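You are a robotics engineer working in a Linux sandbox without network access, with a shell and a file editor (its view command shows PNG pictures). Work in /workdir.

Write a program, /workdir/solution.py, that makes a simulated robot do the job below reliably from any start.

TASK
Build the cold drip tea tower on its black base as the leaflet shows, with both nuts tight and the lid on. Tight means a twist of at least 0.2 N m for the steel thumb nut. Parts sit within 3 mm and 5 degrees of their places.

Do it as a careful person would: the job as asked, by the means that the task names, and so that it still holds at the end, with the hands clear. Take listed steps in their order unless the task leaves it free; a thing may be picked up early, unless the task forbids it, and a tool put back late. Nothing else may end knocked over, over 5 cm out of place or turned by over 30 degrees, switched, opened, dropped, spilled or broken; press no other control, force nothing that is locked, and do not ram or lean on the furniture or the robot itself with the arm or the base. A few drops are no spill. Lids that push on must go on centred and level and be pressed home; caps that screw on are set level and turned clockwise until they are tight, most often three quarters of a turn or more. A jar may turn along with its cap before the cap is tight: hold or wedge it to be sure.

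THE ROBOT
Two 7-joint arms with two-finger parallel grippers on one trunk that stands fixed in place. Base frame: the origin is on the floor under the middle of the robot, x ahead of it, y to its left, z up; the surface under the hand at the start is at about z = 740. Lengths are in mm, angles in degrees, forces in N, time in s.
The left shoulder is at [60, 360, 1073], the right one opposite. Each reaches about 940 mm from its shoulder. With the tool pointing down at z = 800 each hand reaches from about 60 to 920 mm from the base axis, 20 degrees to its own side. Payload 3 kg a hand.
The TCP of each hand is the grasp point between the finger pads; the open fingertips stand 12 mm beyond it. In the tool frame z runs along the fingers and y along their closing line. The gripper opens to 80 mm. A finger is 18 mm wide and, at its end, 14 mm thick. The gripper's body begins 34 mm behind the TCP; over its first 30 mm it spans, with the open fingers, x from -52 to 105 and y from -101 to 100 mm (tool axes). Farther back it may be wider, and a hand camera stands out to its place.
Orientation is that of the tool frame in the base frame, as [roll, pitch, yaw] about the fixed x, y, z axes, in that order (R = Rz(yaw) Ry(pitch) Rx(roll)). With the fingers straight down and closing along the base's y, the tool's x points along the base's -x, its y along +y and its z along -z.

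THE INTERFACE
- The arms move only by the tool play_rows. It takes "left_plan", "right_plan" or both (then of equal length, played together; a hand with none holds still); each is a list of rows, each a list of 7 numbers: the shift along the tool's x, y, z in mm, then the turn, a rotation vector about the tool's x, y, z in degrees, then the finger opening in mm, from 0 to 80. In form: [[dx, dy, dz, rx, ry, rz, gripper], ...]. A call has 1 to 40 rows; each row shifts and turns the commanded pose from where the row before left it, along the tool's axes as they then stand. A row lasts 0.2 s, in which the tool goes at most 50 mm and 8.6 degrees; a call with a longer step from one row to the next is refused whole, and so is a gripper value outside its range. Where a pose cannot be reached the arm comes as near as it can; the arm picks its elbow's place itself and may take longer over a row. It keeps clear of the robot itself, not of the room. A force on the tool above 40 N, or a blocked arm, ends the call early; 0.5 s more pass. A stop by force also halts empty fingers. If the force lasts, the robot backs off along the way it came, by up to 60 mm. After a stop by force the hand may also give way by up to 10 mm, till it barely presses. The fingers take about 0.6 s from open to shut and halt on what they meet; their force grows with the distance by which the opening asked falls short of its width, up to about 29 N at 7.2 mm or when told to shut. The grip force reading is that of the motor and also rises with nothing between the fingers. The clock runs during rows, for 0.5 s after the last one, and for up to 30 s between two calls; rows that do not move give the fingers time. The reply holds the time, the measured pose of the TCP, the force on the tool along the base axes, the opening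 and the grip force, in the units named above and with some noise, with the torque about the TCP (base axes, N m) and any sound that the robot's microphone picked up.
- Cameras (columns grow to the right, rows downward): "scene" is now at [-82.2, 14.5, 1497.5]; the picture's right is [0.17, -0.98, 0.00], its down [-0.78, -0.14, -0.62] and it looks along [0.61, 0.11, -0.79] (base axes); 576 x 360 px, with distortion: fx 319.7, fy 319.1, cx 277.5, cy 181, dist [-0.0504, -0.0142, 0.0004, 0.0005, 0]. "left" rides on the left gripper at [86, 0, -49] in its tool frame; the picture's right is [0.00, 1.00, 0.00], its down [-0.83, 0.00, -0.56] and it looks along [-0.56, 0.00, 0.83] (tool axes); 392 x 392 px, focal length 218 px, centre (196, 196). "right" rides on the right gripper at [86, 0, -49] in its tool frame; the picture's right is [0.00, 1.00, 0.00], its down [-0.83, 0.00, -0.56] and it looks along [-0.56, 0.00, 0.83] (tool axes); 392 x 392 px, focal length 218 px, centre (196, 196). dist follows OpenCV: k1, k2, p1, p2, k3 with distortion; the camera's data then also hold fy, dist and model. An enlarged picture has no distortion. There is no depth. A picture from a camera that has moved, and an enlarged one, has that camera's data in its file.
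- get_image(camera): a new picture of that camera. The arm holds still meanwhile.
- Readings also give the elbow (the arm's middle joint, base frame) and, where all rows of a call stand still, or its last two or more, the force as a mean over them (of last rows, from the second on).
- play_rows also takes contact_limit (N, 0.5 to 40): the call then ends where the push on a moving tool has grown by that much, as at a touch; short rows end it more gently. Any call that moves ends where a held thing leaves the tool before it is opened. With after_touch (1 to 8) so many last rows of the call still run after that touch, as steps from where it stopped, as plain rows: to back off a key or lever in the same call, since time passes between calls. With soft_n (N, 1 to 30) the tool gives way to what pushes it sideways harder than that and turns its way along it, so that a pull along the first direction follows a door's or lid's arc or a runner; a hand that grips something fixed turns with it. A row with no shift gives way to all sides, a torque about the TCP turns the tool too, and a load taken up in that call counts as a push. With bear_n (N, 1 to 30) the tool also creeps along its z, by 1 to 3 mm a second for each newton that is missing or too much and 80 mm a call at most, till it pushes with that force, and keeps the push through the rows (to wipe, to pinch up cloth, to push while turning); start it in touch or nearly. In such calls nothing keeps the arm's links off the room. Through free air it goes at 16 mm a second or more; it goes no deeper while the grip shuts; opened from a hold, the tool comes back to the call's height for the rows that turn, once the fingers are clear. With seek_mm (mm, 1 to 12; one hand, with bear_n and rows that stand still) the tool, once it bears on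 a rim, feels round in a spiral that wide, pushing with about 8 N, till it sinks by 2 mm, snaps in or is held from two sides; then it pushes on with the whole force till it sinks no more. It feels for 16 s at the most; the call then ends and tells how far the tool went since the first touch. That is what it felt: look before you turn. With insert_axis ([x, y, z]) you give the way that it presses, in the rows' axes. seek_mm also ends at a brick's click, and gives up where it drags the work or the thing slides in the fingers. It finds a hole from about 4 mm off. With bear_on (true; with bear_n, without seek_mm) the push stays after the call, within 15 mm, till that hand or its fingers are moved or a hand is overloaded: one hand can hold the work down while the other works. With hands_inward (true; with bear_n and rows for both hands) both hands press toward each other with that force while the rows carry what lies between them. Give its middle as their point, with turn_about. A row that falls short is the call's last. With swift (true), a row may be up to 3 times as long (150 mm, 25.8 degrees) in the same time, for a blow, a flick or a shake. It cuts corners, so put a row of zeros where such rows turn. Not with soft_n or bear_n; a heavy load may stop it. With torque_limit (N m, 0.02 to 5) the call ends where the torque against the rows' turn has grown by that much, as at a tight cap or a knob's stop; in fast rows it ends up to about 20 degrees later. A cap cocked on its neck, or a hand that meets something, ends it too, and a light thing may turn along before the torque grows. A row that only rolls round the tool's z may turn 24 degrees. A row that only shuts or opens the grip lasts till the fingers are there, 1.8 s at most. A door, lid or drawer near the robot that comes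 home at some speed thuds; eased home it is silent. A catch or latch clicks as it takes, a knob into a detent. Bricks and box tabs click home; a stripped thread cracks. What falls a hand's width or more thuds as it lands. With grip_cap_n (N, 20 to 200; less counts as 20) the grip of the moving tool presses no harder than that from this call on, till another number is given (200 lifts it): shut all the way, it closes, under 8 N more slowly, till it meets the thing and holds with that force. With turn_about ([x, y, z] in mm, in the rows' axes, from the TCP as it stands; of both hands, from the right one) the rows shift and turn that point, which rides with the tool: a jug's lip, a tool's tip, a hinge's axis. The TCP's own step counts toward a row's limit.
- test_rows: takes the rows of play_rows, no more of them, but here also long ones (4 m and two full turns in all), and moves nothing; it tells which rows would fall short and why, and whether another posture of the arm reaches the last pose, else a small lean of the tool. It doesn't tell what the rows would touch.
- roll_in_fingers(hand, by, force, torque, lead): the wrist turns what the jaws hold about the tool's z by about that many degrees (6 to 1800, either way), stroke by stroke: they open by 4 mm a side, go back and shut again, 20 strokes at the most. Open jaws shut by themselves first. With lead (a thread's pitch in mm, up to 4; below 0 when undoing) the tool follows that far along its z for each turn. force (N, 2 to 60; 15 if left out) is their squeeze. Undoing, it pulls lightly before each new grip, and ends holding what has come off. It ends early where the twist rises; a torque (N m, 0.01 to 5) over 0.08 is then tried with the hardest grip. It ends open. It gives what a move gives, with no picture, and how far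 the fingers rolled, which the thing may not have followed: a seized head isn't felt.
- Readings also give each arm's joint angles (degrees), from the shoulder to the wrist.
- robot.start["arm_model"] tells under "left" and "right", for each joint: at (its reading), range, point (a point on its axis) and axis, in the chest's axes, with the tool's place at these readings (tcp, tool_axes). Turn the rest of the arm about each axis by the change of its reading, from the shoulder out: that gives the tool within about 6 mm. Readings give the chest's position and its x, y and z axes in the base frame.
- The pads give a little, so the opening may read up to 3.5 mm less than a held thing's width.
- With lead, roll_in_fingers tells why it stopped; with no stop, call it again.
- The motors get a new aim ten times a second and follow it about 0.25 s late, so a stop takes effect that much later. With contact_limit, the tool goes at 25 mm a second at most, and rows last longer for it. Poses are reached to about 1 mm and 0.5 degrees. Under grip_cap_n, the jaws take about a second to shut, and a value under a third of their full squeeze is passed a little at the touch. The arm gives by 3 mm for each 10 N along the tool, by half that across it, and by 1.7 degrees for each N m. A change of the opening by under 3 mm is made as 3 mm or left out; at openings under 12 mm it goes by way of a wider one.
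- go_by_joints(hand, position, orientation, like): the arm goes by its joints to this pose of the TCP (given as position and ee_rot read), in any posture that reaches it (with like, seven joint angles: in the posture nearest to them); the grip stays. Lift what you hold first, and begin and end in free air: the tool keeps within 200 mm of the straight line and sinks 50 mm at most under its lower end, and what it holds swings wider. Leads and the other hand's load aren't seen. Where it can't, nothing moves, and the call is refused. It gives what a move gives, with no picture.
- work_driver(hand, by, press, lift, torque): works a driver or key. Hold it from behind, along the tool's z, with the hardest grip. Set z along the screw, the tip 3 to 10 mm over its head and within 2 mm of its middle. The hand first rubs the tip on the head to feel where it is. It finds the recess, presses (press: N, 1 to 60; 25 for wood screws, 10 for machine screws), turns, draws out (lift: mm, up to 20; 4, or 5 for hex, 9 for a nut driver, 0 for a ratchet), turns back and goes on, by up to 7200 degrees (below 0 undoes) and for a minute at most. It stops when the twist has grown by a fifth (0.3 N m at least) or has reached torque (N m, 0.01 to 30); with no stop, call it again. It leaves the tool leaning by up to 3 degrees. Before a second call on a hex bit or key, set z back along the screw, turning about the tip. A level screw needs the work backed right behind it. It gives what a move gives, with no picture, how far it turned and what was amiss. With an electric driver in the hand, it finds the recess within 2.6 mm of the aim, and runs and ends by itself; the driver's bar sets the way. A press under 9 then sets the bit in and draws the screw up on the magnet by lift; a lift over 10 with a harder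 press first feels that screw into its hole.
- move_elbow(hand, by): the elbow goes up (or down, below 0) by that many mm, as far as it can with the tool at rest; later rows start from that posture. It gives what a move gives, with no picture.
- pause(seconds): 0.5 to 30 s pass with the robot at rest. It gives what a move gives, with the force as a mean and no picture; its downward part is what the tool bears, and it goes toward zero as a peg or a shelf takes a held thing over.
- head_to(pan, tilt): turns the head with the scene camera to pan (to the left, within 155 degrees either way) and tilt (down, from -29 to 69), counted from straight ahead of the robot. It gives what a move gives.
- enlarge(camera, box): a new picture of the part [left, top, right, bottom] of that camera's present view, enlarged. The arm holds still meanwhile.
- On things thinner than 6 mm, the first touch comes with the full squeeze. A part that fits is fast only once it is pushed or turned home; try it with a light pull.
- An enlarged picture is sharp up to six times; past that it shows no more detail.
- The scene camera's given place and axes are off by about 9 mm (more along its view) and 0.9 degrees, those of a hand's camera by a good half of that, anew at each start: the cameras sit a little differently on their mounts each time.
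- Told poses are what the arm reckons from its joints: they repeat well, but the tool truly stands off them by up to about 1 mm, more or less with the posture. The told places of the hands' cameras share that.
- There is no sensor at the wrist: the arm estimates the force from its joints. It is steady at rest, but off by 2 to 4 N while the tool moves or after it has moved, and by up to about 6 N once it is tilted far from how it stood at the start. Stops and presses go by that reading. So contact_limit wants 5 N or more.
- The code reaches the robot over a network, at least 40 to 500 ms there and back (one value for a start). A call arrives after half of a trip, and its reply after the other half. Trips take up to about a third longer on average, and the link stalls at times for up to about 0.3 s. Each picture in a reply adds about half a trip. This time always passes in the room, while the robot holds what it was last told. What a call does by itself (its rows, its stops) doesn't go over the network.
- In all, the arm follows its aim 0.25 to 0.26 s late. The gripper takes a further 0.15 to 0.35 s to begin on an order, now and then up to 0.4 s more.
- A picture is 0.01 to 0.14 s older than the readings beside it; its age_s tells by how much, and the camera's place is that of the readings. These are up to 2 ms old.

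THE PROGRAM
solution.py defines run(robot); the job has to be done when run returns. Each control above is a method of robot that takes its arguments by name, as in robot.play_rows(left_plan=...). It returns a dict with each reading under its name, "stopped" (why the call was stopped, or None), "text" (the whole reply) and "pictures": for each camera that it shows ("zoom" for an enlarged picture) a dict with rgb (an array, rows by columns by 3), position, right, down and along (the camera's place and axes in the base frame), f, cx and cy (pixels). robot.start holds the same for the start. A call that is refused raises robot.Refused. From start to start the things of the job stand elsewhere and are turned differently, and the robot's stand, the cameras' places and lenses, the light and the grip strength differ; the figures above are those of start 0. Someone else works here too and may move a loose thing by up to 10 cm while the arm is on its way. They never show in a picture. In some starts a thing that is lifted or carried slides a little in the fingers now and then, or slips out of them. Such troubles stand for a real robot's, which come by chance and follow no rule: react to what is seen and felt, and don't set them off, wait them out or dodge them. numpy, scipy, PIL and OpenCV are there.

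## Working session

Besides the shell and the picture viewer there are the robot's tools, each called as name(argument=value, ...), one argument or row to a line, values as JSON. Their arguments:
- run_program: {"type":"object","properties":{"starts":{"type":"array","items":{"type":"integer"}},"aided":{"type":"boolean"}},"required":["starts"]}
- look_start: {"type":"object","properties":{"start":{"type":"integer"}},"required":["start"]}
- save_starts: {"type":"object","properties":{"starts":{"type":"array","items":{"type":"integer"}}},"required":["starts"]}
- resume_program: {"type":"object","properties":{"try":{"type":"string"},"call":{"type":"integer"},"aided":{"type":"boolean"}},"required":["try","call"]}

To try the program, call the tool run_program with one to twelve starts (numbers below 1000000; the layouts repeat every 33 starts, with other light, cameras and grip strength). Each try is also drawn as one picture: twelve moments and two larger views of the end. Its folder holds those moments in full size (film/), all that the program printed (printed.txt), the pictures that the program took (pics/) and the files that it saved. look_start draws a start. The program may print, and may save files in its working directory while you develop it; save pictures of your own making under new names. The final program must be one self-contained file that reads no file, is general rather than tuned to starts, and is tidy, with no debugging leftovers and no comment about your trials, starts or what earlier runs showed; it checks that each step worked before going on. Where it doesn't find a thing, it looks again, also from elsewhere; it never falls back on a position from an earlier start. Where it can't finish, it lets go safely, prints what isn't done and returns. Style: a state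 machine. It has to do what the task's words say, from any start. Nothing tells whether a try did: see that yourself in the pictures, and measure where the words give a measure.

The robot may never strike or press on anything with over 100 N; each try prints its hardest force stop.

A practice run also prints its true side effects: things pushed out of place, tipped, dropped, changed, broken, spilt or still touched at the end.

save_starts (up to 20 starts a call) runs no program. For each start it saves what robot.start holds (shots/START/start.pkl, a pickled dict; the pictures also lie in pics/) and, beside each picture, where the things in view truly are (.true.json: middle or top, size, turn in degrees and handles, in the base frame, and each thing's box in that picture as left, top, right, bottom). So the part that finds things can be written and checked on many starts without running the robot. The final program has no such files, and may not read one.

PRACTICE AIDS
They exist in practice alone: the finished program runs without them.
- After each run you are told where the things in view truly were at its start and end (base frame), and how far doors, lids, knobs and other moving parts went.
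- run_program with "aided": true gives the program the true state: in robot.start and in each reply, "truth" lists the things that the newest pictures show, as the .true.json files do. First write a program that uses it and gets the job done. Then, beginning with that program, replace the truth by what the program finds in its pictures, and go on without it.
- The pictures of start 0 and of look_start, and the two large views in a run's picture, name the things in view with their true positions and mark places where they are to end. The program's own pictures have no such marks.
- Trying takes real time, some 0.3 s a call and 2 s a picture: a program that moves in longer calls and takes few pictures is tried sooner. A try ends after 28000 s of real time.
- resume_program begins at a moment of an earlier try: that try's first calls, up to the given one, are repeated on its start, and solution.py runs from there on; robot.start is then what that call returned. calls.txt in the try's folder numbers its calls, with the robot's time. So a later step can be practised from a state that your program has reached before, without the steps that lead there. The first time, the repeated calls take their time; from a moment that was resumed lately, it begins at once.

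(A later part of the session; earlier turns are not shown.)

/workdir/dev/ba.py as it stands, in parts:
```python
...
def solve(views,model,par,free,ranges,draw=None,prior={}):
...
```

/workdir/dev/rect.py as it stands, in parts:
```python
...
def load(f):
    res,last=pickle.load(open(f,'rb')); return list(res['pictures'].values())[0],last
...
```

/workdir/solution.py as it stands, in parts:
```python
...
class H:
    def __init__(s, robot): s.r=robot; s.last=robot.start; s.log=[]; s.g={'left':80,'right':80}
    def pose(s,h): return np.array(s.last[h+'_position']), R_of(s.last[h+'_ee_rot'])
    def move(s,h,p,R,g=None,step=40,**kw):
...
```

View /workdir/v/m.png

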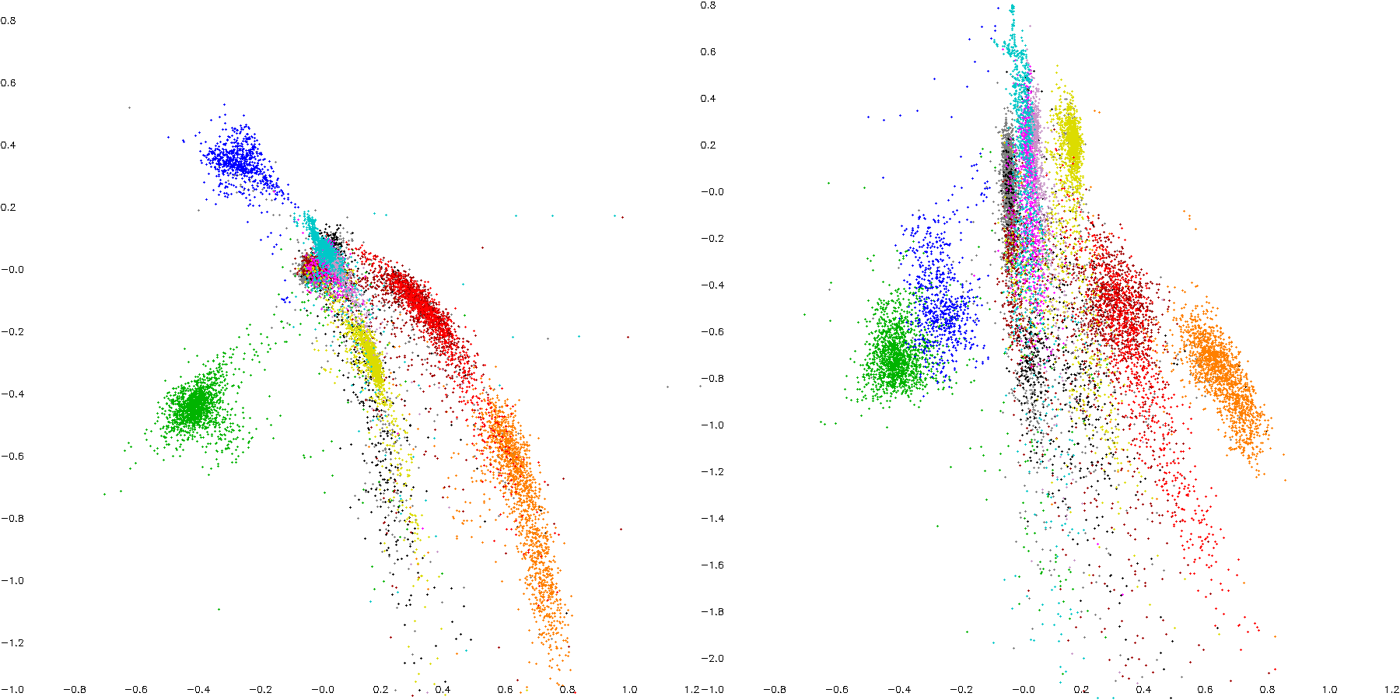

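```bash
cd /workdir; mkdir -p src
cat > src/a_geometry.py <<'EOF'
"""Builds the cold drip tea tower in the order of its leaflet.

The job is a state machine (class Builder).  Parts are found by colour, measured by fitting
their outlines to the hand cameras' pictures, and moved along paths that are checked against a
model of both the arm and the things on the table.  Lengths are in mm, angles in degrees.
"""
import functools
import itertools
from collections import Counter, namedtuple

import cv2
import numpy as np
from scipy.spatial.transform import Rotation

TABLE = 740.0
UP = np.array([0.0, 0.0, 1.0])


class Trouble(Exception):
    """A step did not work as it should."""


# ---------------------------------------------------------------------------------------------
# Poses: 4 x 4 matrices
# ---------------------------------------------------------------------------------------------

def rotation(vector):
    return Rotation.from_rotvec(vector, degrees=True).as_matrix()


def rotation_vector(matrix):
    return Rotation.from_matrix(matrix).as_rotvec(degrees=True)


def pose_of(position, axes):
    pose = np.eye(4)
    pose[:3, :3], pose[:3, 3] = axes, position
    return pose


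def frame(position=(0, 0, 0), yaw=0.0, pitch=0.0, roll=0.0):
    return pose_of(position, Rotation.from_euler("xyz", [roll, pitch, yaw], degrees=True).as_matrix())


def inverse(pose):
    return pose_of(-pose[:3, :3].T @ pose[:3, 3], pose[:3, :3].T)


def apply(pose, points):
    return np.asarray(points) @ pose[:3, :3].T + pose[:3, 3]


def shifted(pose, offset):
    return pose_of(pose[:3, 3] + offset, pose[:3, :3])


def motion(six):
    """The pose made of a shift (the first three numbers) and a rotation vector."""
    return pose_of(six[:3], rotation(six[3:]))


def length(vectors):
    return np.linalg.norm(vectors, axis=-1)


def unit(vectors):
    return vectors / np.maximum(length(vectors), 1e-9)[..., None]


def bearing(vector):
    return float(np.degrees(np.arctan2(vector[1], vector[0])))


def wrapped(angle, period=360.0):
    return (angle + period / 2) % period - period / 2


def lean(pose):
    """The angle between a pose's z axis and the vertical."""
    return float(np.degrees(np.arccos(np.clip(pose[2, 2], -1, 1))))


def upright(pose):
    return frame(pose[:3, 3], bearing(pose[:3, 0]))


def span(reach, step):
    count = int(reach / step)
    return np.arange(-count, count + 1) * step


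def grid(*axes):
    return np.stack(np.meshgrid(*axes, indexing="ij"), -1).reshape(-1, len(axes)).astype(float)


POINTING_DOWN = frame(pitch=180)


def tool_pose(position, yaw, tilt=0.0):
    """Fingers down, with the camera looking towards yaw; tilt leans the fingers that way."""
    return frame(position, yaw, -tilt) @ POINTING_DOWN


EOF
cat > src/b_shapes.py <<'EOF'
# ---------------------------------------------------------------------------------------------
# Shapes: what the things look like and how much room they take
# ---------------------------------------------------------------------------------------------

def circle(x, radius, z, spacing):
    """Points and tangents of a level circle around (x, 0, z)."""
    count = max(12, int(2 * np.pi * radius / spacing))
    angle = (np.arange(count) + 0.5) * 2 * np.pi / count
    radial = np.stack([np.cos(angle), np.sin(angle), 0 * angle], 1)
    return radial * radius + [x, 0, z], np.cross(UP, radial)


def segment(start, end, spacing):
    start, end = np.array(start, float), np.array(end, float)
    count = max(2, int(length(end - start) / spacing))
    share = (np.arange(count)[:, None] + 0.5) / count
    return start + share * (end - start), np.tile(unit(end - start), (count, 1))


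def disc(outer, z, inner=0.0, x=0.0):
    points = grid(span(outer, 1.5), span(outer, 1.5), [z])
    radius = length(points[:, :2])
    return points[(radius >= inner) & (radius <= outer)] + [x, 0, 0]


def oblong(half_x, half_y, z, rim=None, hole=0.0):
    points = grid(span(half_x, 2.0), span(half_y, 2.0), [z])
    keep = length(points[:, :2]) >= hole
    if rim:
        keep &= (abs(points[:, 0]) > half_x - rim) | (abs(points[:, 1]) > half_y - rim)
    return points[keep]


class Shape:
    """Upright cylinders and boxes, the edges that they show, and patches of colour."""

    def __init__(self, symmetry=None, spacing=2.0):
        self.symmetry = symmetry    # the turn about z that leaves it alike; None if it is round
        self.spacing = spacing
        self.edges, self.walls, self.cylinders, self.boxes, self.patches = [], [], [], [], []

    def rim(self, radius, z, x=0.0):
        self.edges.append(circle(x, radius, z, self.spacing))
        return self

    def polygon(self, corners):
        for start, end in zip(corners, np.roll(corners, 1, axis=0)):
            self.edges.append(segment(start, end, self.spacing))
        return self

    def turned(self, profile, x=0.0):
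        """Adds a body of revolution, given as (radius, z) from the foot up."""
        for radius, z in profile:
            self.rim(radius, z, x)
        for (r0, z0), (r1, z1) in zip(profile, profile[1:]):
            if z1 > z0:
                self.walls.append((x, r0, z0, r1, z1))
                steps = int(abs(r1 - r0) / 2.5) + 1
                radii, levels = np.linspace(r0, r1, steps + 1), np.linspace(z0, z1, steps + 1)
                self.cylinders += [(x, min(radii[i:i + 2]), levels[i], levels[i + 1]) for i in range(steps)]
        return self

    def cylinder(self, radius, low, high):
        self.cylinders.append((0.0, radius, low, high))
        return self

    def box(self, low, high, edges=False):
        self.boxes.append((np.minimum(low, high).astype(float), np.maximum(low, high).astype(float)))
        if edges:
            for z in (low[2], high[2]):
                self.polygon([(low[0], low[1], z), (high[0], low[1], z), (high[0], high[1], z),
                              (low[0], high[1], z)])
        return self

    def patch(self, colour, points, weight):
        """Says that these points have a colour or, with a weight below 0, that they lack it."""
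        self.patches.append((colour, points, weight))
        return self

    def hides(self, eye, points, margin=-0.1):
        """Which of the points lie behind the shape as seen from the eye."""
        ray = eye - points
        ray[abs(ray) < 1e-6] = 1e-6
        hidden = np.zeros(len(points), bool)
        for low, high in self.boxes:
            a, b = (low - margin - points) / ray, (high + margin - points) / ray
            hidden |= np.maximum(np.minimum(a, b).max(1), 0) < np.minimum(np.maximum(a, b).min(1), 1)
        for x, radius, low, high in self.cylinders:
            a, b = (low - margin - points[:, 2]) / ray[:, 2], (high + margin - points[:, 2]) / ray[:, 2]
            first, last = np.maximum(np.minimum(a, b), 0), np.minimum(np.maximum(a, b), 1)
            offset = points[:, :2] - [x, 0]
            nearest = np.clip(-(offset * ray[:, :2]).sum(1) / (ray[:, :2] ** 2).sum(1), first, last)
            hidden |= (first < last) & (length(offset + nearest[:, None] * ray[:, :2]) < radius + margin)
        return hidden

    def outline(self, eye):
        """Points and tangents of the edges and flanks that the eye sees."""
        curves = list(self.edges)
        for x, r0, z0, r1, z1 in self.walls:
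            offset = eye[:2] - [x, 0]
            cosine = (r0 + (r1 - r0) * (eye[2] - z0) / (z1 - z0)) / max(length(offset), 1e-6)
            if abs(cosine) < 1 and z1 - z0 > 3:
                for angle in np.radians(bearing(offset)) + np.array([1, -1]) * np.arccos(cosine):
                    c, s = np.cos(angle), np.sin(angle)
                    curves.append(segment((x + r0 * c, r0 * s, z0), (x + r1 * c, r1 * s, z1), self.spacing))
        points, tangents = (np.vstack(part) for part in zip(*curves))
        seen = ~self.hides(eye, points)
        return points[seen], tangents[seen]

    def distance(self, points):
        """How far the points are from the shape; below 0 inside it."""
        best = np.full(points.shape[:-1], np.inf)
        for low, high in self.boxes:
            gap = np.maximum(low - points, points - high)
            best = np.minimum(best, length(np.maximum(gap, 0)) + np.minimum(gap.max(-1), 0))
        for x, radius, low, high in self.cylinders:
            side = np.hypot(points[..., 0] - x, points[..., 1]) - radius
            end = np.maximum(low - points[..., 2], points[..., 2] - high)
            best = np.minimum(best, np.hypot(np.maximum(side, 0), np.maximum(end, 0))
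                              + np.minimum(np.maximum(side, end), 0))
        return best

    @functools.cached_property
    def hulls(self):
        """The corner points of each solid."""
        return ([grid(*zip(low, high)) for low, high in self.boxes]
                + [np.vstack([circle(x, radius, z, 12.0)[0] for z in (low, high)])
                   for x, radius, low, high in self.cylinders])

    @functools.cached_property
    def corners(self):
        return np.vstack(self.hulls)

    @functools.cached_property
    def cloud(self):
        """Small spheres (x, y, z, radius) that stand for the shape as an obstacle."""
        spheres = []
        for low, high in self.boxes:
            axes = [np.linspace(a, b, int((b - a) / 22) + 2) for a, b in zip(low, high)]
            spheres.append(grid(axes[0], axes[1], [high[2]], [0]))
        for x, radius, low, high in self.cylinders:
            if radius < 10:
                spheres.append(grid([x], [0], np.arange(high - radius / 2, low - radius, -radius), [radius]))
            else:
                for z in np.arange(high, low, -20):
                    rim = circle(x, radius, z, 10.0)[0]
                    spheres.append(np.column_stack([rim, np.zeros(len(rim))]))
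        return np.vstack(spheres)


POST_X = 64.0
PLATE_TOP, RING_TOP, LOWER_SHOULDER, UPPER_SHOULDER, POST_TOP = 24.0, 31.5, 104.0, 196.0, 224.0
SHELF_THICKNESS = 14.0
GREEN_SPIGOT, GREEN_FLOOR, GREEN_HEIGHT = 22.0, 26.0, 76.0
BLUE_SPIGOT, BLUE_HEIGHT = 22.0, 92.0
LID_PLUG = 7.0


def base_shape(plate_edges):
    shape = Shape(180, 2.5).box((-90, -60, 0), (90, 60, PLATE_TOP), plate_edges)
    shape.rim(34, RING_TOP).rim(29, RING_TOP)
    for x in (-POST_X, POST_X):
        shape.turned([(9, PLATE_TOP), (9, LOWER_SHOULDER), (7, LOWER_SHOULDER), (7, UPPER_SHOULDER),
                      (4, UPPER_SHOULDER), (4, POST_TOP - 1.5), (3, POST_TOP)], x)
    around = oblong(112, 82, 12, rim=10)
    return (shape.patch("black", oblong(84, 54, PLATE_TOP, hole=38), 0.6)
            .patch("brass", disc(33, RING_TOP, 30), 0.4).patch("black", around, -0.5))


def shelf_shape(colour, middle_hole, post_hole):
    top = SHELF_THICKNESS
    shape = Shape(180, 2.5).box((-82, -29, 0), (82, 29, top), edges=True).rim(middle_hole, top)
    shape.rim(post_hole, top, -POST_X).rim(post_hole, top, POST_X)
    return (shape.patch(colour, oblong(79, 26, top, hole=middle_hole + 3), 1.0)
            .patch(colour, disc(middle_hole - 6, top), -0.25)
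            .patch(colour, oblong(98, 45, top, rim=8), -0.7))


def glass_shape(colour, radius, spigot_radius, spigot, height):
    shape = Shape().turned([(spigot_radius, 0), (spigot_radius, spigot), (radius, spigot), (radius, height)])
    return (shape.rim(radius - 3, height).patch(colour, disc(radius - 1, spigot), 0.5)
            .patch(colour, disc(radius - 1, height), 0.5)
            .patch(colour, disc(radius + 26, 50, radius + 16), -0.4))


def flask_shape():
    shape = Shape().turned([(28, 0), (28, 46), (18, 60), (18, 66)]).rim(15, 66)
    return (shape.patch("amber", disc(26, 2), 0.4).patch("amber", disc(26, 44), 0.4)
            .patch("amber", disc(17, 66), 0.2).patch("amber", disc(54, 30, 44), -0.5))


def sieve_shape():
    shape = Shape(spacing=1.5).turned([(22, 0), (22, 4), (3, 4), (3, 40), (7, 40), (7, 56), (5, 58)])
    return (shape.patch("steel", disc(21, 4), 0.8).patch("steel", disc(5, 58), 0.2)
            .patch("table", disc(36, 4, 27), 0.5))


def nut_shape():
    shape = Shape(30, 1.0).turned([(8, 0), (8, 4)]).cylinder(12.5, 4, 16).rim(4.25, 16)
    angle = np.radians(np.arange(0, 360, 30))
    for z in (4, 16):
        shape.polygon(np.stack([13 * np.cos(angle), 13 * np.sin(angle), 0 * angle + z], 1))
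    return (shape.patch("steel", disc(12, 16, 6), 0.7).patch("hole", disc(3, 16), 0.4)
            .patch("table", disc(28, 10, 20), 0.4))


def lid_shape():
    shape = Shape(spacing=1.5).turned([(25, 0), (25, LID_PLUG), (29.5, LID_PLUG), (29.5, 11)])
    shape.turned([(9, 14), (9, 29), (7, 32)]).cylinder(15, 11, 13)
    return (shape.patch("walnut", disc(27, 11), 1.0).patch("walnut", disc(46, 11, 36), -1.0)
            .patch("table", disc(46, 11, 36), 0.3))


def leaflet_shape():
    """A board that leans back from its front edge, and the stand behind it."""
    def across(z, xs):
        return grid(xs, -96 + z * 134 / 265 + span(6, 3.0), [z])

    shape = Shape(360, 12.0).polygon([(-210, -96, 0), (210, -96, 0), (210, 38, 265), (-210, 38, 265)])
    for z in np.arange(1, 13) * 265 / 12:
        front = -96 + z * 134 / 265
        shape.box((-210, front - 3, z - 20), (210, front + (60 if z < 200 else 3), z))
    for z in (20, 95, 170, 245):
        shape.patch("paper", across(z, span(204, 3.0)), 0.25)
        shape.patch("paper", across(z, np.r_[-240:-222:3, 222:240:3]), -0.1)
    return (shape.patch("table", across(0, span(204, 3.0)) - [0, 20, 0], 0.3)
            .patch("paper", across(295, span(204, 3.0)), -0.3))


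ROUGH_BASE = base_shape(plate_edges=True)
SHAPES = {
    "base": base_shape(plate_edges=False),
    "leaflet": leaflet_shape(),
    "flask": flask_shape(),
    "dark shelf": shelf_shape("walnut", 19, 8),
    "green glass": glass_shape("green", 26, 18, GREEN_SPIGOT, GREEN_HEIGHT),
    "sieve": sieve_shape(),
    "pale shelf": shelf_shape("pale", 16, 4.75),
    "first nut": nut_shape(),
    "second nut": nut_shape(),
    "blue glass": glass_shape("blue", 29, 15, BLUE_SPIGOT, BLUE_HEIGHT),
    "lid": lid_shape(),
}

PALM = (Shape().box((-20, -103, -112), (20, 103, -34)).cylinder(32, -112, -90).cylinder(45, -170, -112)
        .box((-52, -17, -110), (-28, 17, -46))      # the box opposite the camera
        .box((73, -14, -88), (110, 14, -50))        # the camera
        .box((25, -6, -100), (80, 6, -74))          # its bracket
        .box((-28, 0, -160), (28, 92, -112)))       # the handle on the wrist


@functools.lru_cache(maxsize=None)
def finger_shape(opening):
    shape = Shape()
    for side in (-1, 1):
        for half_x, inner, outer, back, front in ((9, 0, 14.5, -6, 12), (10, 6, 21, -15, -6),
                                                  (10.5, 11, 27, -34, -15)):
            shape.box((-half_x, side * (opening / 2 + inner), back), (half_x, side * (opening / 2 + outer), front))
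    return shape


Body = namedtuple("Body", "shape pose")


def cloud_of(bodies):
    clouds = [np.column_stack([apply(body.pose, body.shape.cloud[:, :3]), body.shape.cloud[:, 3]])
              for body in bodies]
    return np.vstack(clouds + [np.zeros((0, 4))])


EOF
cat > src/c_vision.py <<'EOF'
# ---------------------------------------------------------------------------------------------
# Pictures
# ---------------------------------------------------------------------------------------------

# A colour is a stretch in (log red/green, log blue/green) counted from the table's own colour,
# with a tolerance, and a range of log brightness counted from the table's.
COLOURS = {
    "table": ((0.0, 0.0), (0.01, -0.01), 0.035, (-0.9, 0.4)),
    "amber": ((0.56, -0.45), (0.80, -1.30), 0.12, (-1.6, 0.4)),
    "green": ((-0.28, -0.33), (-0.45, -0.50), 0.12, (-1.4, 0.3)),
    "blue": ((-0.12, 0.25), (-0.34, 0.42), 0.09, (-1.2, 0.4)),
    "walnut": ((0.20, 0.01), (0.50, -0.28), 0.08, (-1.3, 0.1)),
    "pale": ((0.14, -0.17), (0.23, -0.38), 0.055, (-0.35, 0.8)),
    "brass": ((0.08, -0.15), (0.35, -1.10), 0.11, (-1.3, 1.0)),
    "steel": ((0.075, 0.04), (0.0, 0.18), 0.035, (-0.5, 1.2)),
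    "paper": ((0.075, 0.03), (0.11, 0.02), 0.04, (-0.5, 0.8)),
    "black": ((0.05, 0.10), (0.12, 0.03), 0.06, (-2.5, -0.45)),
}
TABLE_TINT = (0.01, -0.19)

Marks = namedtuple("Marks", "points planes noise")


def sample(image, pixels):
    """The image at pixel coordinates (whose whole numbers are pixel corners); 0 outside it."""
    flat = (pixels.reshape(-1, 2) - 0.5).astype(np.float32)
    padded = np.zeros((len(flat) // 256 + 1, 256, 2), np.float32)
    padded.reshape(-1, 2)[:len(flat)] = flat
    values = cv2.remap(image, padded, None, cv2.INTER_LINEAR, borderMode=cv2.BORDER_CONSTANT)
    return values.reshape(-1, *image.shape[2:])[:len(flat)].reshape(*pixels.shape[:-1], *image.shape[2:])


class Camera:
    """A camera's calibration: how its true pose and colours differ from the told ones."""

    def __init__(self):
        self.mount = np.eye(4)      # the true pose in the frame of the told one
        self.offsets = []           # of the told pose from the one that the tool's readings give
        self.tints = [TABLE_TINT]

    def nominal_pose(self, told):
        if not self.offsets:
            return told
        offset = np.median(self.offsets, axis=0)
        return pose_of(told[:3, 3] - offset[:3], rotation(-offset[3:]) @ told[:3, :3])


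class View:
    """One picture, with its geometry, its colours and its edges."""

    def __init__(self, picture, camera):
        self.rgb, self.camera = picture["rgb"], camera
        axes = np.array([picture["right"], picture["down"], picture["along"]], float).T
        self.told = pose_of(picture["position"], Rotation.from_matrix(axes).as_matrix())
        self.focal = np.array([picture["f"], picture.get("fy", picture["f"])])
        self.centre = np.array([picture["cx"], picture["cy"]])
        self.radial = picture.get("dist", (0, 0))[:2]
        self.size = np.array(self.rgb.shape[1::-1])
        self.riders = []            # bodies that ride with the camera, in its nominal frame
        self.cache = {}
        self.place()

    def place(self):
        self.nominal = self.camera.nominal_pose(self.told)
        self.pose = self.nominal @ self.camera.mount
        self.eye = self.pose[:3, 3]

    def blockers(self, bodies):
        return [Body(body.shape, self.nominal @ body.pose) for body in self.riders] + list(bodies)

    def project(self, points):
        local = (points - self.eye) @ self.pose[:3, :3]
        flat = local[..., :2] / np.maximum(local[..., 2:], 1.0)
        if any(self.radial):
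            square = np.minimum((flat ** 2).sum(-1, keepdims=True), 2.0)
            flat = flat * (1 + self.radial[0] * square + self.radial[1] * square ** 2)
        return np.clip(self.centre + self.focal * flat, -2e4, 2e4)

    def contains(self, pixels, border=0.0):
        return ((pixels > border) & (pixels < self.size - border)).all(-1)

    def grain(self, points):
        """The width of a pixel at these points."""
        return (points - self.eye) @ self.pose[:3, 2] / self.focal[0]

    @functools.cached_property
    def tones(self):
        """Tint and brightness of each pixel, counted from those of the table."""
        logs = np.log(cv2.GaussianBlur(self.rgb.astype(np.float32), (0, 0), 0.8) + 4)
        tones = np.dstack([logs[..., 0] - logs[..., 1], logs[..., 2] - logs[..., 1], logs.mean(2)])
        pixels = tones[::3, ::3].reshape(-1, 3)
        pixels = pixels[pixels[:, 2] > 4.2]
        known = self.camera.tints[1:]
        tint = np.median(known or self.camera.tints, axis=0)
        if len(known) < 3:
            near = pixels[length(pixels[:, :2] - tint) < 0.11]
            greenest = near[near[:, 0] <= np.percentile(near[:, 0], 30)] if len(near) > 50 else near
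            tint = np.median(greenest[:, :2], axis=0) if len(greenest) else tint
        for _ in range(4):
            table = pixels[length(pixels[:, :2] - tint) < 0.03]
            if len(table) < 0.08 * self.size.prod() / 9:
                return tones - np.float32([*np.median(known or self.camera.tints, axis=0), 4.8])
            tint = table[:, :2].mean(0)
        self.camera.tints.append(tint)
        return tones - np.float32([*tint, np.median(table[:, 2])])

    def colour(self, name):
        """For each pixel, from 0 to 1, how well it has that colour."""
        if name not in self.cache:
            light = self.tones[..., 2]
            if name == "hole":
                self.cache[name] = np.clip((cv2.dilate(light, np.ones((9, 9))) - light - 0.3) / 0.6, 0, 1)
            else:
                start, end, tolerance, (darkest, brightest) = COLOURS[name]
                tint, along = self.tones[..., :2] - start, np.subtract(end, start)
                share = np.clip(tint @ along / (along @ along), 0, 1)
                miss = length(tint - share[..., None] * along) / tolerance
                miss += np.maximum(0, np.maximum(darkest - light, light - brightest)) / 0.15
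                self.cache[name] = np.exp(-miss ** 3 / 2).astype(np.float32)
        return self.cache[name]

    def slopes(self, blur):
        """The three channels' gradients along the picture's x and y."""
        smooth = cv2.GaussianBlur(self.rgb.astype(np.float32), (0, 0), blur)
        return [cv2.Sobel(smooth, cv2.CV_32F, dx, 1 - dx, scale=blur / 8) for dx in (1, 0)]

    def directions(self, blur):
        """For each pixel, the edge's direction as a doubled angle, weighted from 0 to 1."""
        gx, gy = self.slopes(max(0.7, blur / 2))
        xx, yy, xy = (gx * gx).sum(2), (gy * gy).sum(2), (gx * gy).sum(2)
        doubled = np.dstack([xx - yy, 2 * xy]) / (xx + yy + 9.0)[..., None]
        return cv2.GaussianBlur(doubled, (0, 0), max(0.5, blur / 2))

    def outline(self, body, others):
        """The body's edge points that this picture should show, with their normals in it."""
        points, tangents = body.shape.outline(apply(inverse(body.pose), self.eye))
        points, tangents = apply(body.pose, points), tangents @ body.pose[:3, :3].T
        pixels = self.project(points)
        seen = self.contains(pixels, 3)
        for other in self.blockers(others):
            back = inverse(other.pose)
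            seen[seen] = ~other.shape.hides(apply(back, self.eye), apply(back, points[seen]), 0.0)
        along = unit(self.project(points[seen] + 0.01 * tangents[seen]) - pixels[seen])
        return points[seen], np.stack([-along[:, 1], along[:, 0]], 1)

    def marks(self, body, others, reach):
        """The picture's edges within reach of the body's outline, and how many were looked for.

        Each mark is a point of the body and the plane through the eye, in the camera's axes,
        in which the picture shows it.
        """
        points, normals = self.outline(body, others)
        if len(points) < 5:
            return Marks(np.zeros((0, 3)), np.zeros((0, 3)), np.zeros(0)), 0
        if "slopes" not in self.cache:
            self.cache["slopes"] = self.slopes(0.9)
        grain, pixels = self.grain(points), self.project(points)
        width = np.maximum(reach / grain, 1.5)[:, None]
        steps = np.linspace(-1.3, 1.3, 2 * int(min(width.max() * 2, 40)) + 5)
        probes = pixels[:, None] + (width * steps)[..., None] * normals[:, None]
        gx, gy = (sample(image, probes) for image in self.cache["slopes"])
        nx, ny = normals[:, None, :1], normals[:, None, 1:]
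        across, along = length(gx * nx + gy * ny), length(gy * nx - gx * ny)
        peak = (across[:, 1:-1] >= across[:, 2:]) & (across[:, 1:-1] > across[:, :-2])
        peak &= (across > 1.5 * along + 1.2)[:, 1:-1]
        merit = peak * np.sqrt(across[:, 1:-1]) * np.exp(-0.5 * steps[1:-1] ** 2)
        rows, best = np.arange(len(points)), merit.argmax(1) + 1
        a, b, c = (across[rows, best + shift] for shift in (-1, 0, 1))
        fine = np.clip(0.5 * (a - c) / np.minimum(a - 2 * b + c, -1e-6), -1, 1)
        found = pixels + normals * width * (steps[best] + fine * (steps[1] - steps[0]))[:, None]
        rays = (found - self.centre) / self.focal
        planes = unit(np.column_stack([normals, -(normals * rays).sum(1)]))
        good = (merit.max(1) > 0) & self.contains(found, 2)
        noise = np.hypot(0.3 * grain, 0.08) * np.sqrt(1 + 16 / np.maximum(b, 1) ** 2)
        return Marks(apply(inverse(body.pose), points[good]), planes[good], noise[good]), len(points)

    def free_mask(self, others):
        """1 where none of the other bodies covers the picture."""
        mask = np.ones(self.rgb.shape[:2], np.float32)
        for body in self.blockers(others):
            for hull in body.shape.hulls:
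                corners = apply(body.pose, hull)
                corners = corners[self.grain(corners) > 0.02]
                if len(corners) > 2:
                    cv2.fillConvexPoly(mask, cv2.convexHull(self.project(corners).astype(np.int32)), 0.0)
        return cv2.erode(mask, np.ones((3, 3)))


# ---------------------------------------------------------------------------------------------
# Measuring a thing by its outline
# ---------------------------------------------------------------------------------------------

Fit = namedtuple("Fit", "pose quality")


def misses(marks, view, pose):
    """How far each mark's point lies off its plane, and how that changes as the body moves."""
    planes = marks.planes @ view.pose[:3, :3].T
    miss = ((apply(pose, marks.points) - view.eye) * planes).sum(1)
    local = planes @ pose[:3, :3]
    return miss, np.hstack([local, np.radians(np.cross(marks.points, local))])


def trust(marks, miss, reach):
    """The marks' weights: stray ones count little, and neighbours share their errors."""
    scale = np.maximum(reach / 3, 1.5 * marks.noise)
    return 1 / (marks.noise ** 2 * (1 + (miss / scale) ** 2) ** 2 * 4)


def refine(views, body, others, slack, reaches=(2.0, 1.2, 0.7), prior=None):
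    """Fits a body's pose to the pictures.

    slack is a 6 x 6 matrix whose columns are the motions, in the body's own axes, by which it
    is likely to be off the prior pose.  The quality is the share of its outline that was seen.
    """
    prior = body.pose if prior is None else prior
    pose = body.pose
    for reach in reaches:
        found = [view.marks(Body(body.shape, pose), others, reach) for view in views]
        for _ in range(4):
            away = inverse(prior) @ pose
            state = np.linalg.pinv(slack) @ np.r_[away[:3, 3], rotation_vector(away[:3, :3])]
            normal, pull = np.eye(6), -state
            for view, (marks, _) in zip(views, found):
                miss, change = misses(marks, view, pose)
                change, weight = change @ slack, trust(marks, miss, reach)
                normal += change.T @ (change * weight[:, None])
                pull -= change.T @ (miss * weight)
            pose = pose @ motion(slack @ np.linalg.solve(normal, pull))
    hits = sum((abs(misses(marks, view, pose)[0]) < 0.25 + 2 * marks.noise).sum()
               for view, (marks, _) in zip(views, found))
    return Fit(pose, hits / max(30, sum(count for _, count in found)))


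def search(views, shape, poses, offsets, others, step):
    """The best match of the outline among all these poses moved by all these offsets."""
    fields = []
    for view in views:
        grain = view.grain(poses[0][:3, 3])
        fields.append(view.directions(min(12.0, 0.7 * step / max(grain, 0.01))))
    best = Fit(poses[0], -1.0)
    for pose in poses:
        total, count = np.zeros(len(offsets)), 0
        for view, field in zip(views, fields):
            points, normals = view.outline(Body(shape, pose), others)
            stride = len(points) // 160 + 1
            points, (nx, ny) = points[::stride], normals[::stride].T
            if len(points):
                seen = sample(field, view.project(points + offsets[:, None]))
                total += seen[..., 0] @ (nx * nx - ny * ny) + seen[..., 1] @ (2 * nx * ny)
                count += len(points)
        if total.max() / max(count, 20) > best.quality:
            best = Fit(shifted(pose, offsets[total.argmax()]), total.max() / max(count, 20))
    return best


def resting_slack(shape, pose, side=5.0, height=0.4, turn=3.0):
    """The slack of a thing that rests on something level."""
    to_own = np.kron(np.eye(2), pose[:3, :3].T)
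    free = shape.symmetry is not None or lean(pose) > 10 and lean(pose) < 170
    return to_own @ np.diag([side, side, height, 0.03, 0.03, turn if free else 0.0])


def measure(views, body, others, reach=6.0, turn=6.0, height=0.4):
    """Looks for a resting body within reach of where it is thought to be, and measures it."""
    shape, pose = body
    if shape.symmetry == 30 and not 10 < lean(pose) < 170:
        yaws = span(15, 5.0)
    else:
        yaws = span(turn, 1.5) if shape.symmetry or 10 < lean(pose) < 170 else [0.0]
    poses = [pose_of(pose[:3, 3], rotation(UP * yaw) @ pose[:3, :3]) for yaw in yaws]
    step = max(1.0, reach / 9)
    rough = search(views, shape, poses, grid(span(reach, step), span(reach, step), [0]), others, step).pose
    return refine(views, Body(shape, rough), others, resting_slack(shape, rough, height=height),
                  (1.6 * step, 1.1 * step, 0.7))


def colour_match(views, body, others=()):
    """How well the body's own colours show where it is thought to be, from 0 to 1."""
    total, weights = 0.0, 1e-6
    for view in views:
        mask = view.free_mask(others)
        for colour, points, weight in body.shape.patches:
            if weight > 0 and colour not in ("table", "hole"):
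                pixels = view.project(apply(body.pose, points))
                free = sample(mask, pixels)
                total += weight * (sample(view.colour(colour), pixels) * free).mean()
                weights += weight * free.mean()
    return total / weights


def calibrate(camera, views, poses):
    """Finds the camera's mount from its pictures of the base, each with its own fitted pose.

    Returns the base's pose and the marks' median miss.
    """
    shape = SHAPES["base"]
    base = frame([*poses[0][:2, 3], TABLE], bearing(poses[0][:3, 0]))
    spread = np.array([8.0, 8.0, 8.0, 0.8, 0.8, 0.8, 50.0, 50.0, 10.0])
    for reach in (6.0, 1.5, 0.8):
        found = [view.marks(Body(shape, pose), [], min(reach, 1.2))[0] for view, pose in zip(views, poses)]
        for _ in range(6):
            state = np.r_[camera.mount[:3, 3], rotation_vector(camera.mount[:3, :3]), 0, 0, 0]
            normal, pull, all_misses = np.diag(spread ** -2), -state / spread ** 2, []
            for view, marks in zip(views, found):
                miss, change = misses(marks, view, base)
                local = apply(inverse(view.pose) @ base, marks.points)
                own = -np.hstack([marks.planes, np.radians(np.cross(local, marks.planes))])
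                # The arm's own error differs a little from view to view; it is solved for and dropped.
                columns = np.hstack([own, change[:, [0, 1, 5]], own * [0.25, 0.25, 0.25, 0.02, 0.02, 0.02]])
                weight = trust(marks, miss, 3 * reach)
                block, side = columns.T @ (columns * weight[:, None]), -columns.T @ (miss * weight)
                gain = block[:9, 9:] @ np.linalg.inv(block[9:, 9:] + np.eye(6))
                normal += block[:9, :9] - gain @ block[9:, :9]
                pull += side[:9] - gain @ side[9:]
                all_misses.append(abs(miss))
            step = np.linalg.solve(normal, pull)
            camera.mount = camera.mount @ motion(step[:6])
            base = base @ frame((step[6], step[7], 0), step[8])
            for view in views:
                view.place()
        poses = [base] * len(views)
    return base, float(np.median(np.concatenate(all_misses)))


# ---------------------------------------------------------------------------------------------
# Finding things by their colours
# ---------------------------------------------------------------------------------------------

class Chart:
    """The colours that some pictures show at each height over a stretch of the table."""

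    def __init__(self, views, others, low=(170, -560), high=(1080, 640), cell=2.0):
        self.views, self.cell, self.low = views, cell, np.array(low, float)
        xs, ys = np.arange(low[0], high[0], cell), np.arange(low[1], high[1], cell)
        self.cells = grid(xs, ys).reshape(len(xs), len(ys), 2)
        self.masks = [view.free_mask(others) for view in views]
        self.layers = {}

    def layer(self, colour, height):
        if (colour, height) not in self.layers:
            points = np.dstack([self.cells, np.full(self.cells.shape[:2], TABLE + height)])
            total = 0.0
            for view, mask in zip(self.views, self.masks):
                total += sample(np.dstack([view.colour(colour) * mask, mask]), view.project(points))
            self.layers[colour, height] = total[..., 0] / np.maximum(total[..., 1], 0.5)
        return self.layers[colour, height]

    def scores(self, patches):
        score = 0.0
        for colour, points, weight in patches:
            half = int(abs(points[:, :2]).max() / self.cell) + 1
            kernel = np.zeros((2 * half + 1, 2 * half + 1), np.float32)
            np.add.at(kernel, tuple(np.rint(points[:, :2] / self.cell).astype(int).T + half), 1 / len(points))
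            layer = self.layer(colour, int(round(points[:, 2].mean() / 2)) * 2)
            score += weight * cv2.filter2D(layer, -1, kernel, borderType=cv2.BORDER_CONSTANT)
        return score / sum(weight for _, _, weight in patches if weight > 0)

    def candidates(self, shape, count, allowed=None):
        """The places where the shape's colours match best, as fits."""
        yaws = np.arange(0, shape.symmetry, 6.0) if (shape.symmetry or 0) > 30 else [0.0]
        scores = np.array([self.scores([(colour, apply(frame(yaw=yaw), points), weight)
                                        for colour, points, weight in shape.patches]) for yaw in yaws])
        best = scores.max(0) if allowed is None else np.where(allowed(self.cells), scores.max(0), -1)
        found = []
        for _ in range(count):
            index = np.unravel_index(best.argmax(), best.shape)
            if best[index] > 0.15:
                yaw = yaws[scores[(slice(None), *index)].argmax()]
                found.append(Fit(frame([*self.cells[index], TABLE], yaw), float(best[index])))
                best[length(self.cells - self.cells[index]) < 26] = -1
        return found


EOF
cat > dev/t1.py <<'EOF'
import pickle,json,time
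exec(open('src/a_geometry.py').read()+open('src/b_shapes.py').read()+open('src/c_vision.py').read())
for i in range(33):
    s=pickle.load(open(f'shots/{i}/start.pkl','rb'))
    T={t['name']:t for t in json.load(open(f'shots/{i}/pics/000_scene.true.json'))['things']}
    cam=Camera(); v=View(s['pictures']['scene'],cam); t=time.time()
    c=Chart([v],[],cell=4.0); f=c.candidates(SHAPES['base'],2)
    b=T['tea tower base']; l=T['tea tower leaflet']; g=c.candidates(SHAPES['leaflet'],1)
    print(i,np.round(cam.tints[-1],2),np.round(f[0].pose[:2,3]-b['centre'][:2]),round(wrapped(bearing(f[0].pose[:3,0])-b['yaw'],180)),[round(x.quality,2) for x in f],
      '| leaflet',np.round(g[0].pose[:2,3]-l['centre'][:2]),round(wrapped(bearing(g[0].pose[:3,0])-l['yaw'])),round(g[0].quality,2),round(time.time()-t,1))
EOF
python3 dev/t1.py
```

```text
0 [ 0.02 -0.16] [ 3. -1.] -2 [0.82, 0.49] | leaflet [13.  3.] -3 0.62 3.2
1 [ 0.03 -0.21] [-8. -9.] 3 [0.82, 0.48] | leaflet [-26. -22.] 1 0.73 3.0
2 [-0.02 -0.17] [-5. 14.] 3 [0.81, 0.49] | leaflet [-17.   6.] 1 0.77 3.0
3 [ 0.04 -0.22] [1. 0.] -2 [0.81, 0.52] | leaflet [-7. -4.] -2 0.76 2.9
4 [-0.04 -0.17] [-12. -19.] 1 [0.84, 0.51] | leaflet [-44. -24.] -4 0.73 2.8
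5 [ 0.03 -0.2 ] [-8. -4.] -5 [0.83, 0.46] | leaflet [-20. -12.] 2 0.75 3.0
6 [-0.01 -0.17] [39. 18.] -2 [0.77, 0.58] | leaflet [-69.  13.] -6 0.61 3.0
7 [ 0.05 -0.18] [-17. -17.] 2 [0.84, 0.49] | leaflet [-39. -31.] -1 0.69 3.0
8 [-0.   -0.19] [-4.  8.] 1 [0.82, 0.52] | leaflet [-129.   10.] 6 0.61 3.0
9 [ 0.  -0.2] [17. -3.] -2 [0.81, 0.51] | leaflet [-11. -16.] 1 0.78 2.9
10 [ 0.03 -0.19] [ 2. 24.] 1 [0.82, 0.53] | leaflet [-9. 24.] 2 0.65 3.0
11 [ 0.   -0.18] [6. 7.] 4 [0.82, 0.47] | leaflet [-13.  -1.] -1 0.58 2.9
12 [ 0.01 -0.19] [  4. -10.] 1 [0.76, 0.49] | leaflet [  5. -14.] -4 0.58 2.9
13 [ 0.03 -0.21] [ 2. -5.] -2 [0.8, 0.52] | leaflet [-106.   -7.] 0 0.67 3.0
14 [ 0.   -0.21] [-5.  5.] -3 [0.84, 0.47] | leaflet [-77.   2.] 8 0.66 2.9
15 [ 0.02 -0.2 ] [-3. -5.] -2 [0.81, 0.47] | leaflet [-118.   -1.] 3 0.56 3.0
16 [ 0.02 -0.21] [ 2. -1.] -1 [0.81, 0.53] | leaflet [-79.   5.] 3 0.59 2.9
17 [-0.  -0.2] [-12.   6.] -3 [0.85, 0.5] | leaflet [-21.  -6.] 0 0.77 2.8
18 [ 0.01 -0.2 ] [-6.  2.] -2 [0.82, 0.51] | leaflet [-158.    4.] 4 0.53 2.9
19 [ 0.02 -0.18] [-14.   5.] 0 [0.85, 0.48] | leaflet [-37.  -1.] -1 0.65 2.9
20 [ 0.   -0.18] [-13.   0.] -2 [0.75, 0.51] | leaflet [-108.   -5.] 6 0.69 2.9
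21 [ 0.04 -0.22] [ 3. -2.] 2 [0.79, 0.47] | leaflet [-120.   -6.] 3 0.59 2.9
22 [ 0.01 -0.19] [18.  0.] 1 [0.65, 0.49] | leaflet [-177.  -27.] 31 0.43 2.8
23 [ 0.01 -0.21] [  2. -15.] 3 [0.81, 0.5] | leaflet [ -6. -21.] -3 0.79 2.9
24 [-0.01 -0.22] [2. 1.] 3 [0.78, 0.49] | leaflet [-119.   -8.] 3 0.61 3.0
25 [-0.03 -0.17] [10. -7.] 2 [0.79, 0.51] | leaflet [-6. -7.] -4 0.73 2.8
26 [ 0.  -0.2] [-8. 11.] 0 [0.84, 0.49] | leaflet [-76.  11.] 5 0.7 3.0
27 [ 0.   -0.16] [ 9. -7.] 2 [0.8, 0.48] | leaflet [  2. -10.] 0 0.85 2.8
28 [ 0.01 -0.21] [8. 7.] -1 [0.81, 0.47] | leaflet [-103.   -6.] 0 0.62 3.0
29 [-0.03 -0.13] [ 24. -19.] -3 [0.8, 0.47] | leaflet [-87. -15.] 0 0.67 2.9
30 [ 0.01 -0.19] [8. 4.] -2 [0.79, 0.5] | leaflet [125. -11.] -10 0.52 2.8
31 [ 0.01 -0.19] [16. -4.] -1 [0.83, 0.48] | leaflet [ 18. -14.] -1 0.78 2.9
32 [ 0.03 -0.18] [-18.   7.] -2 [0.84, 0.51] | leaflet [-89.   4.] 6 0.75 2.7
```

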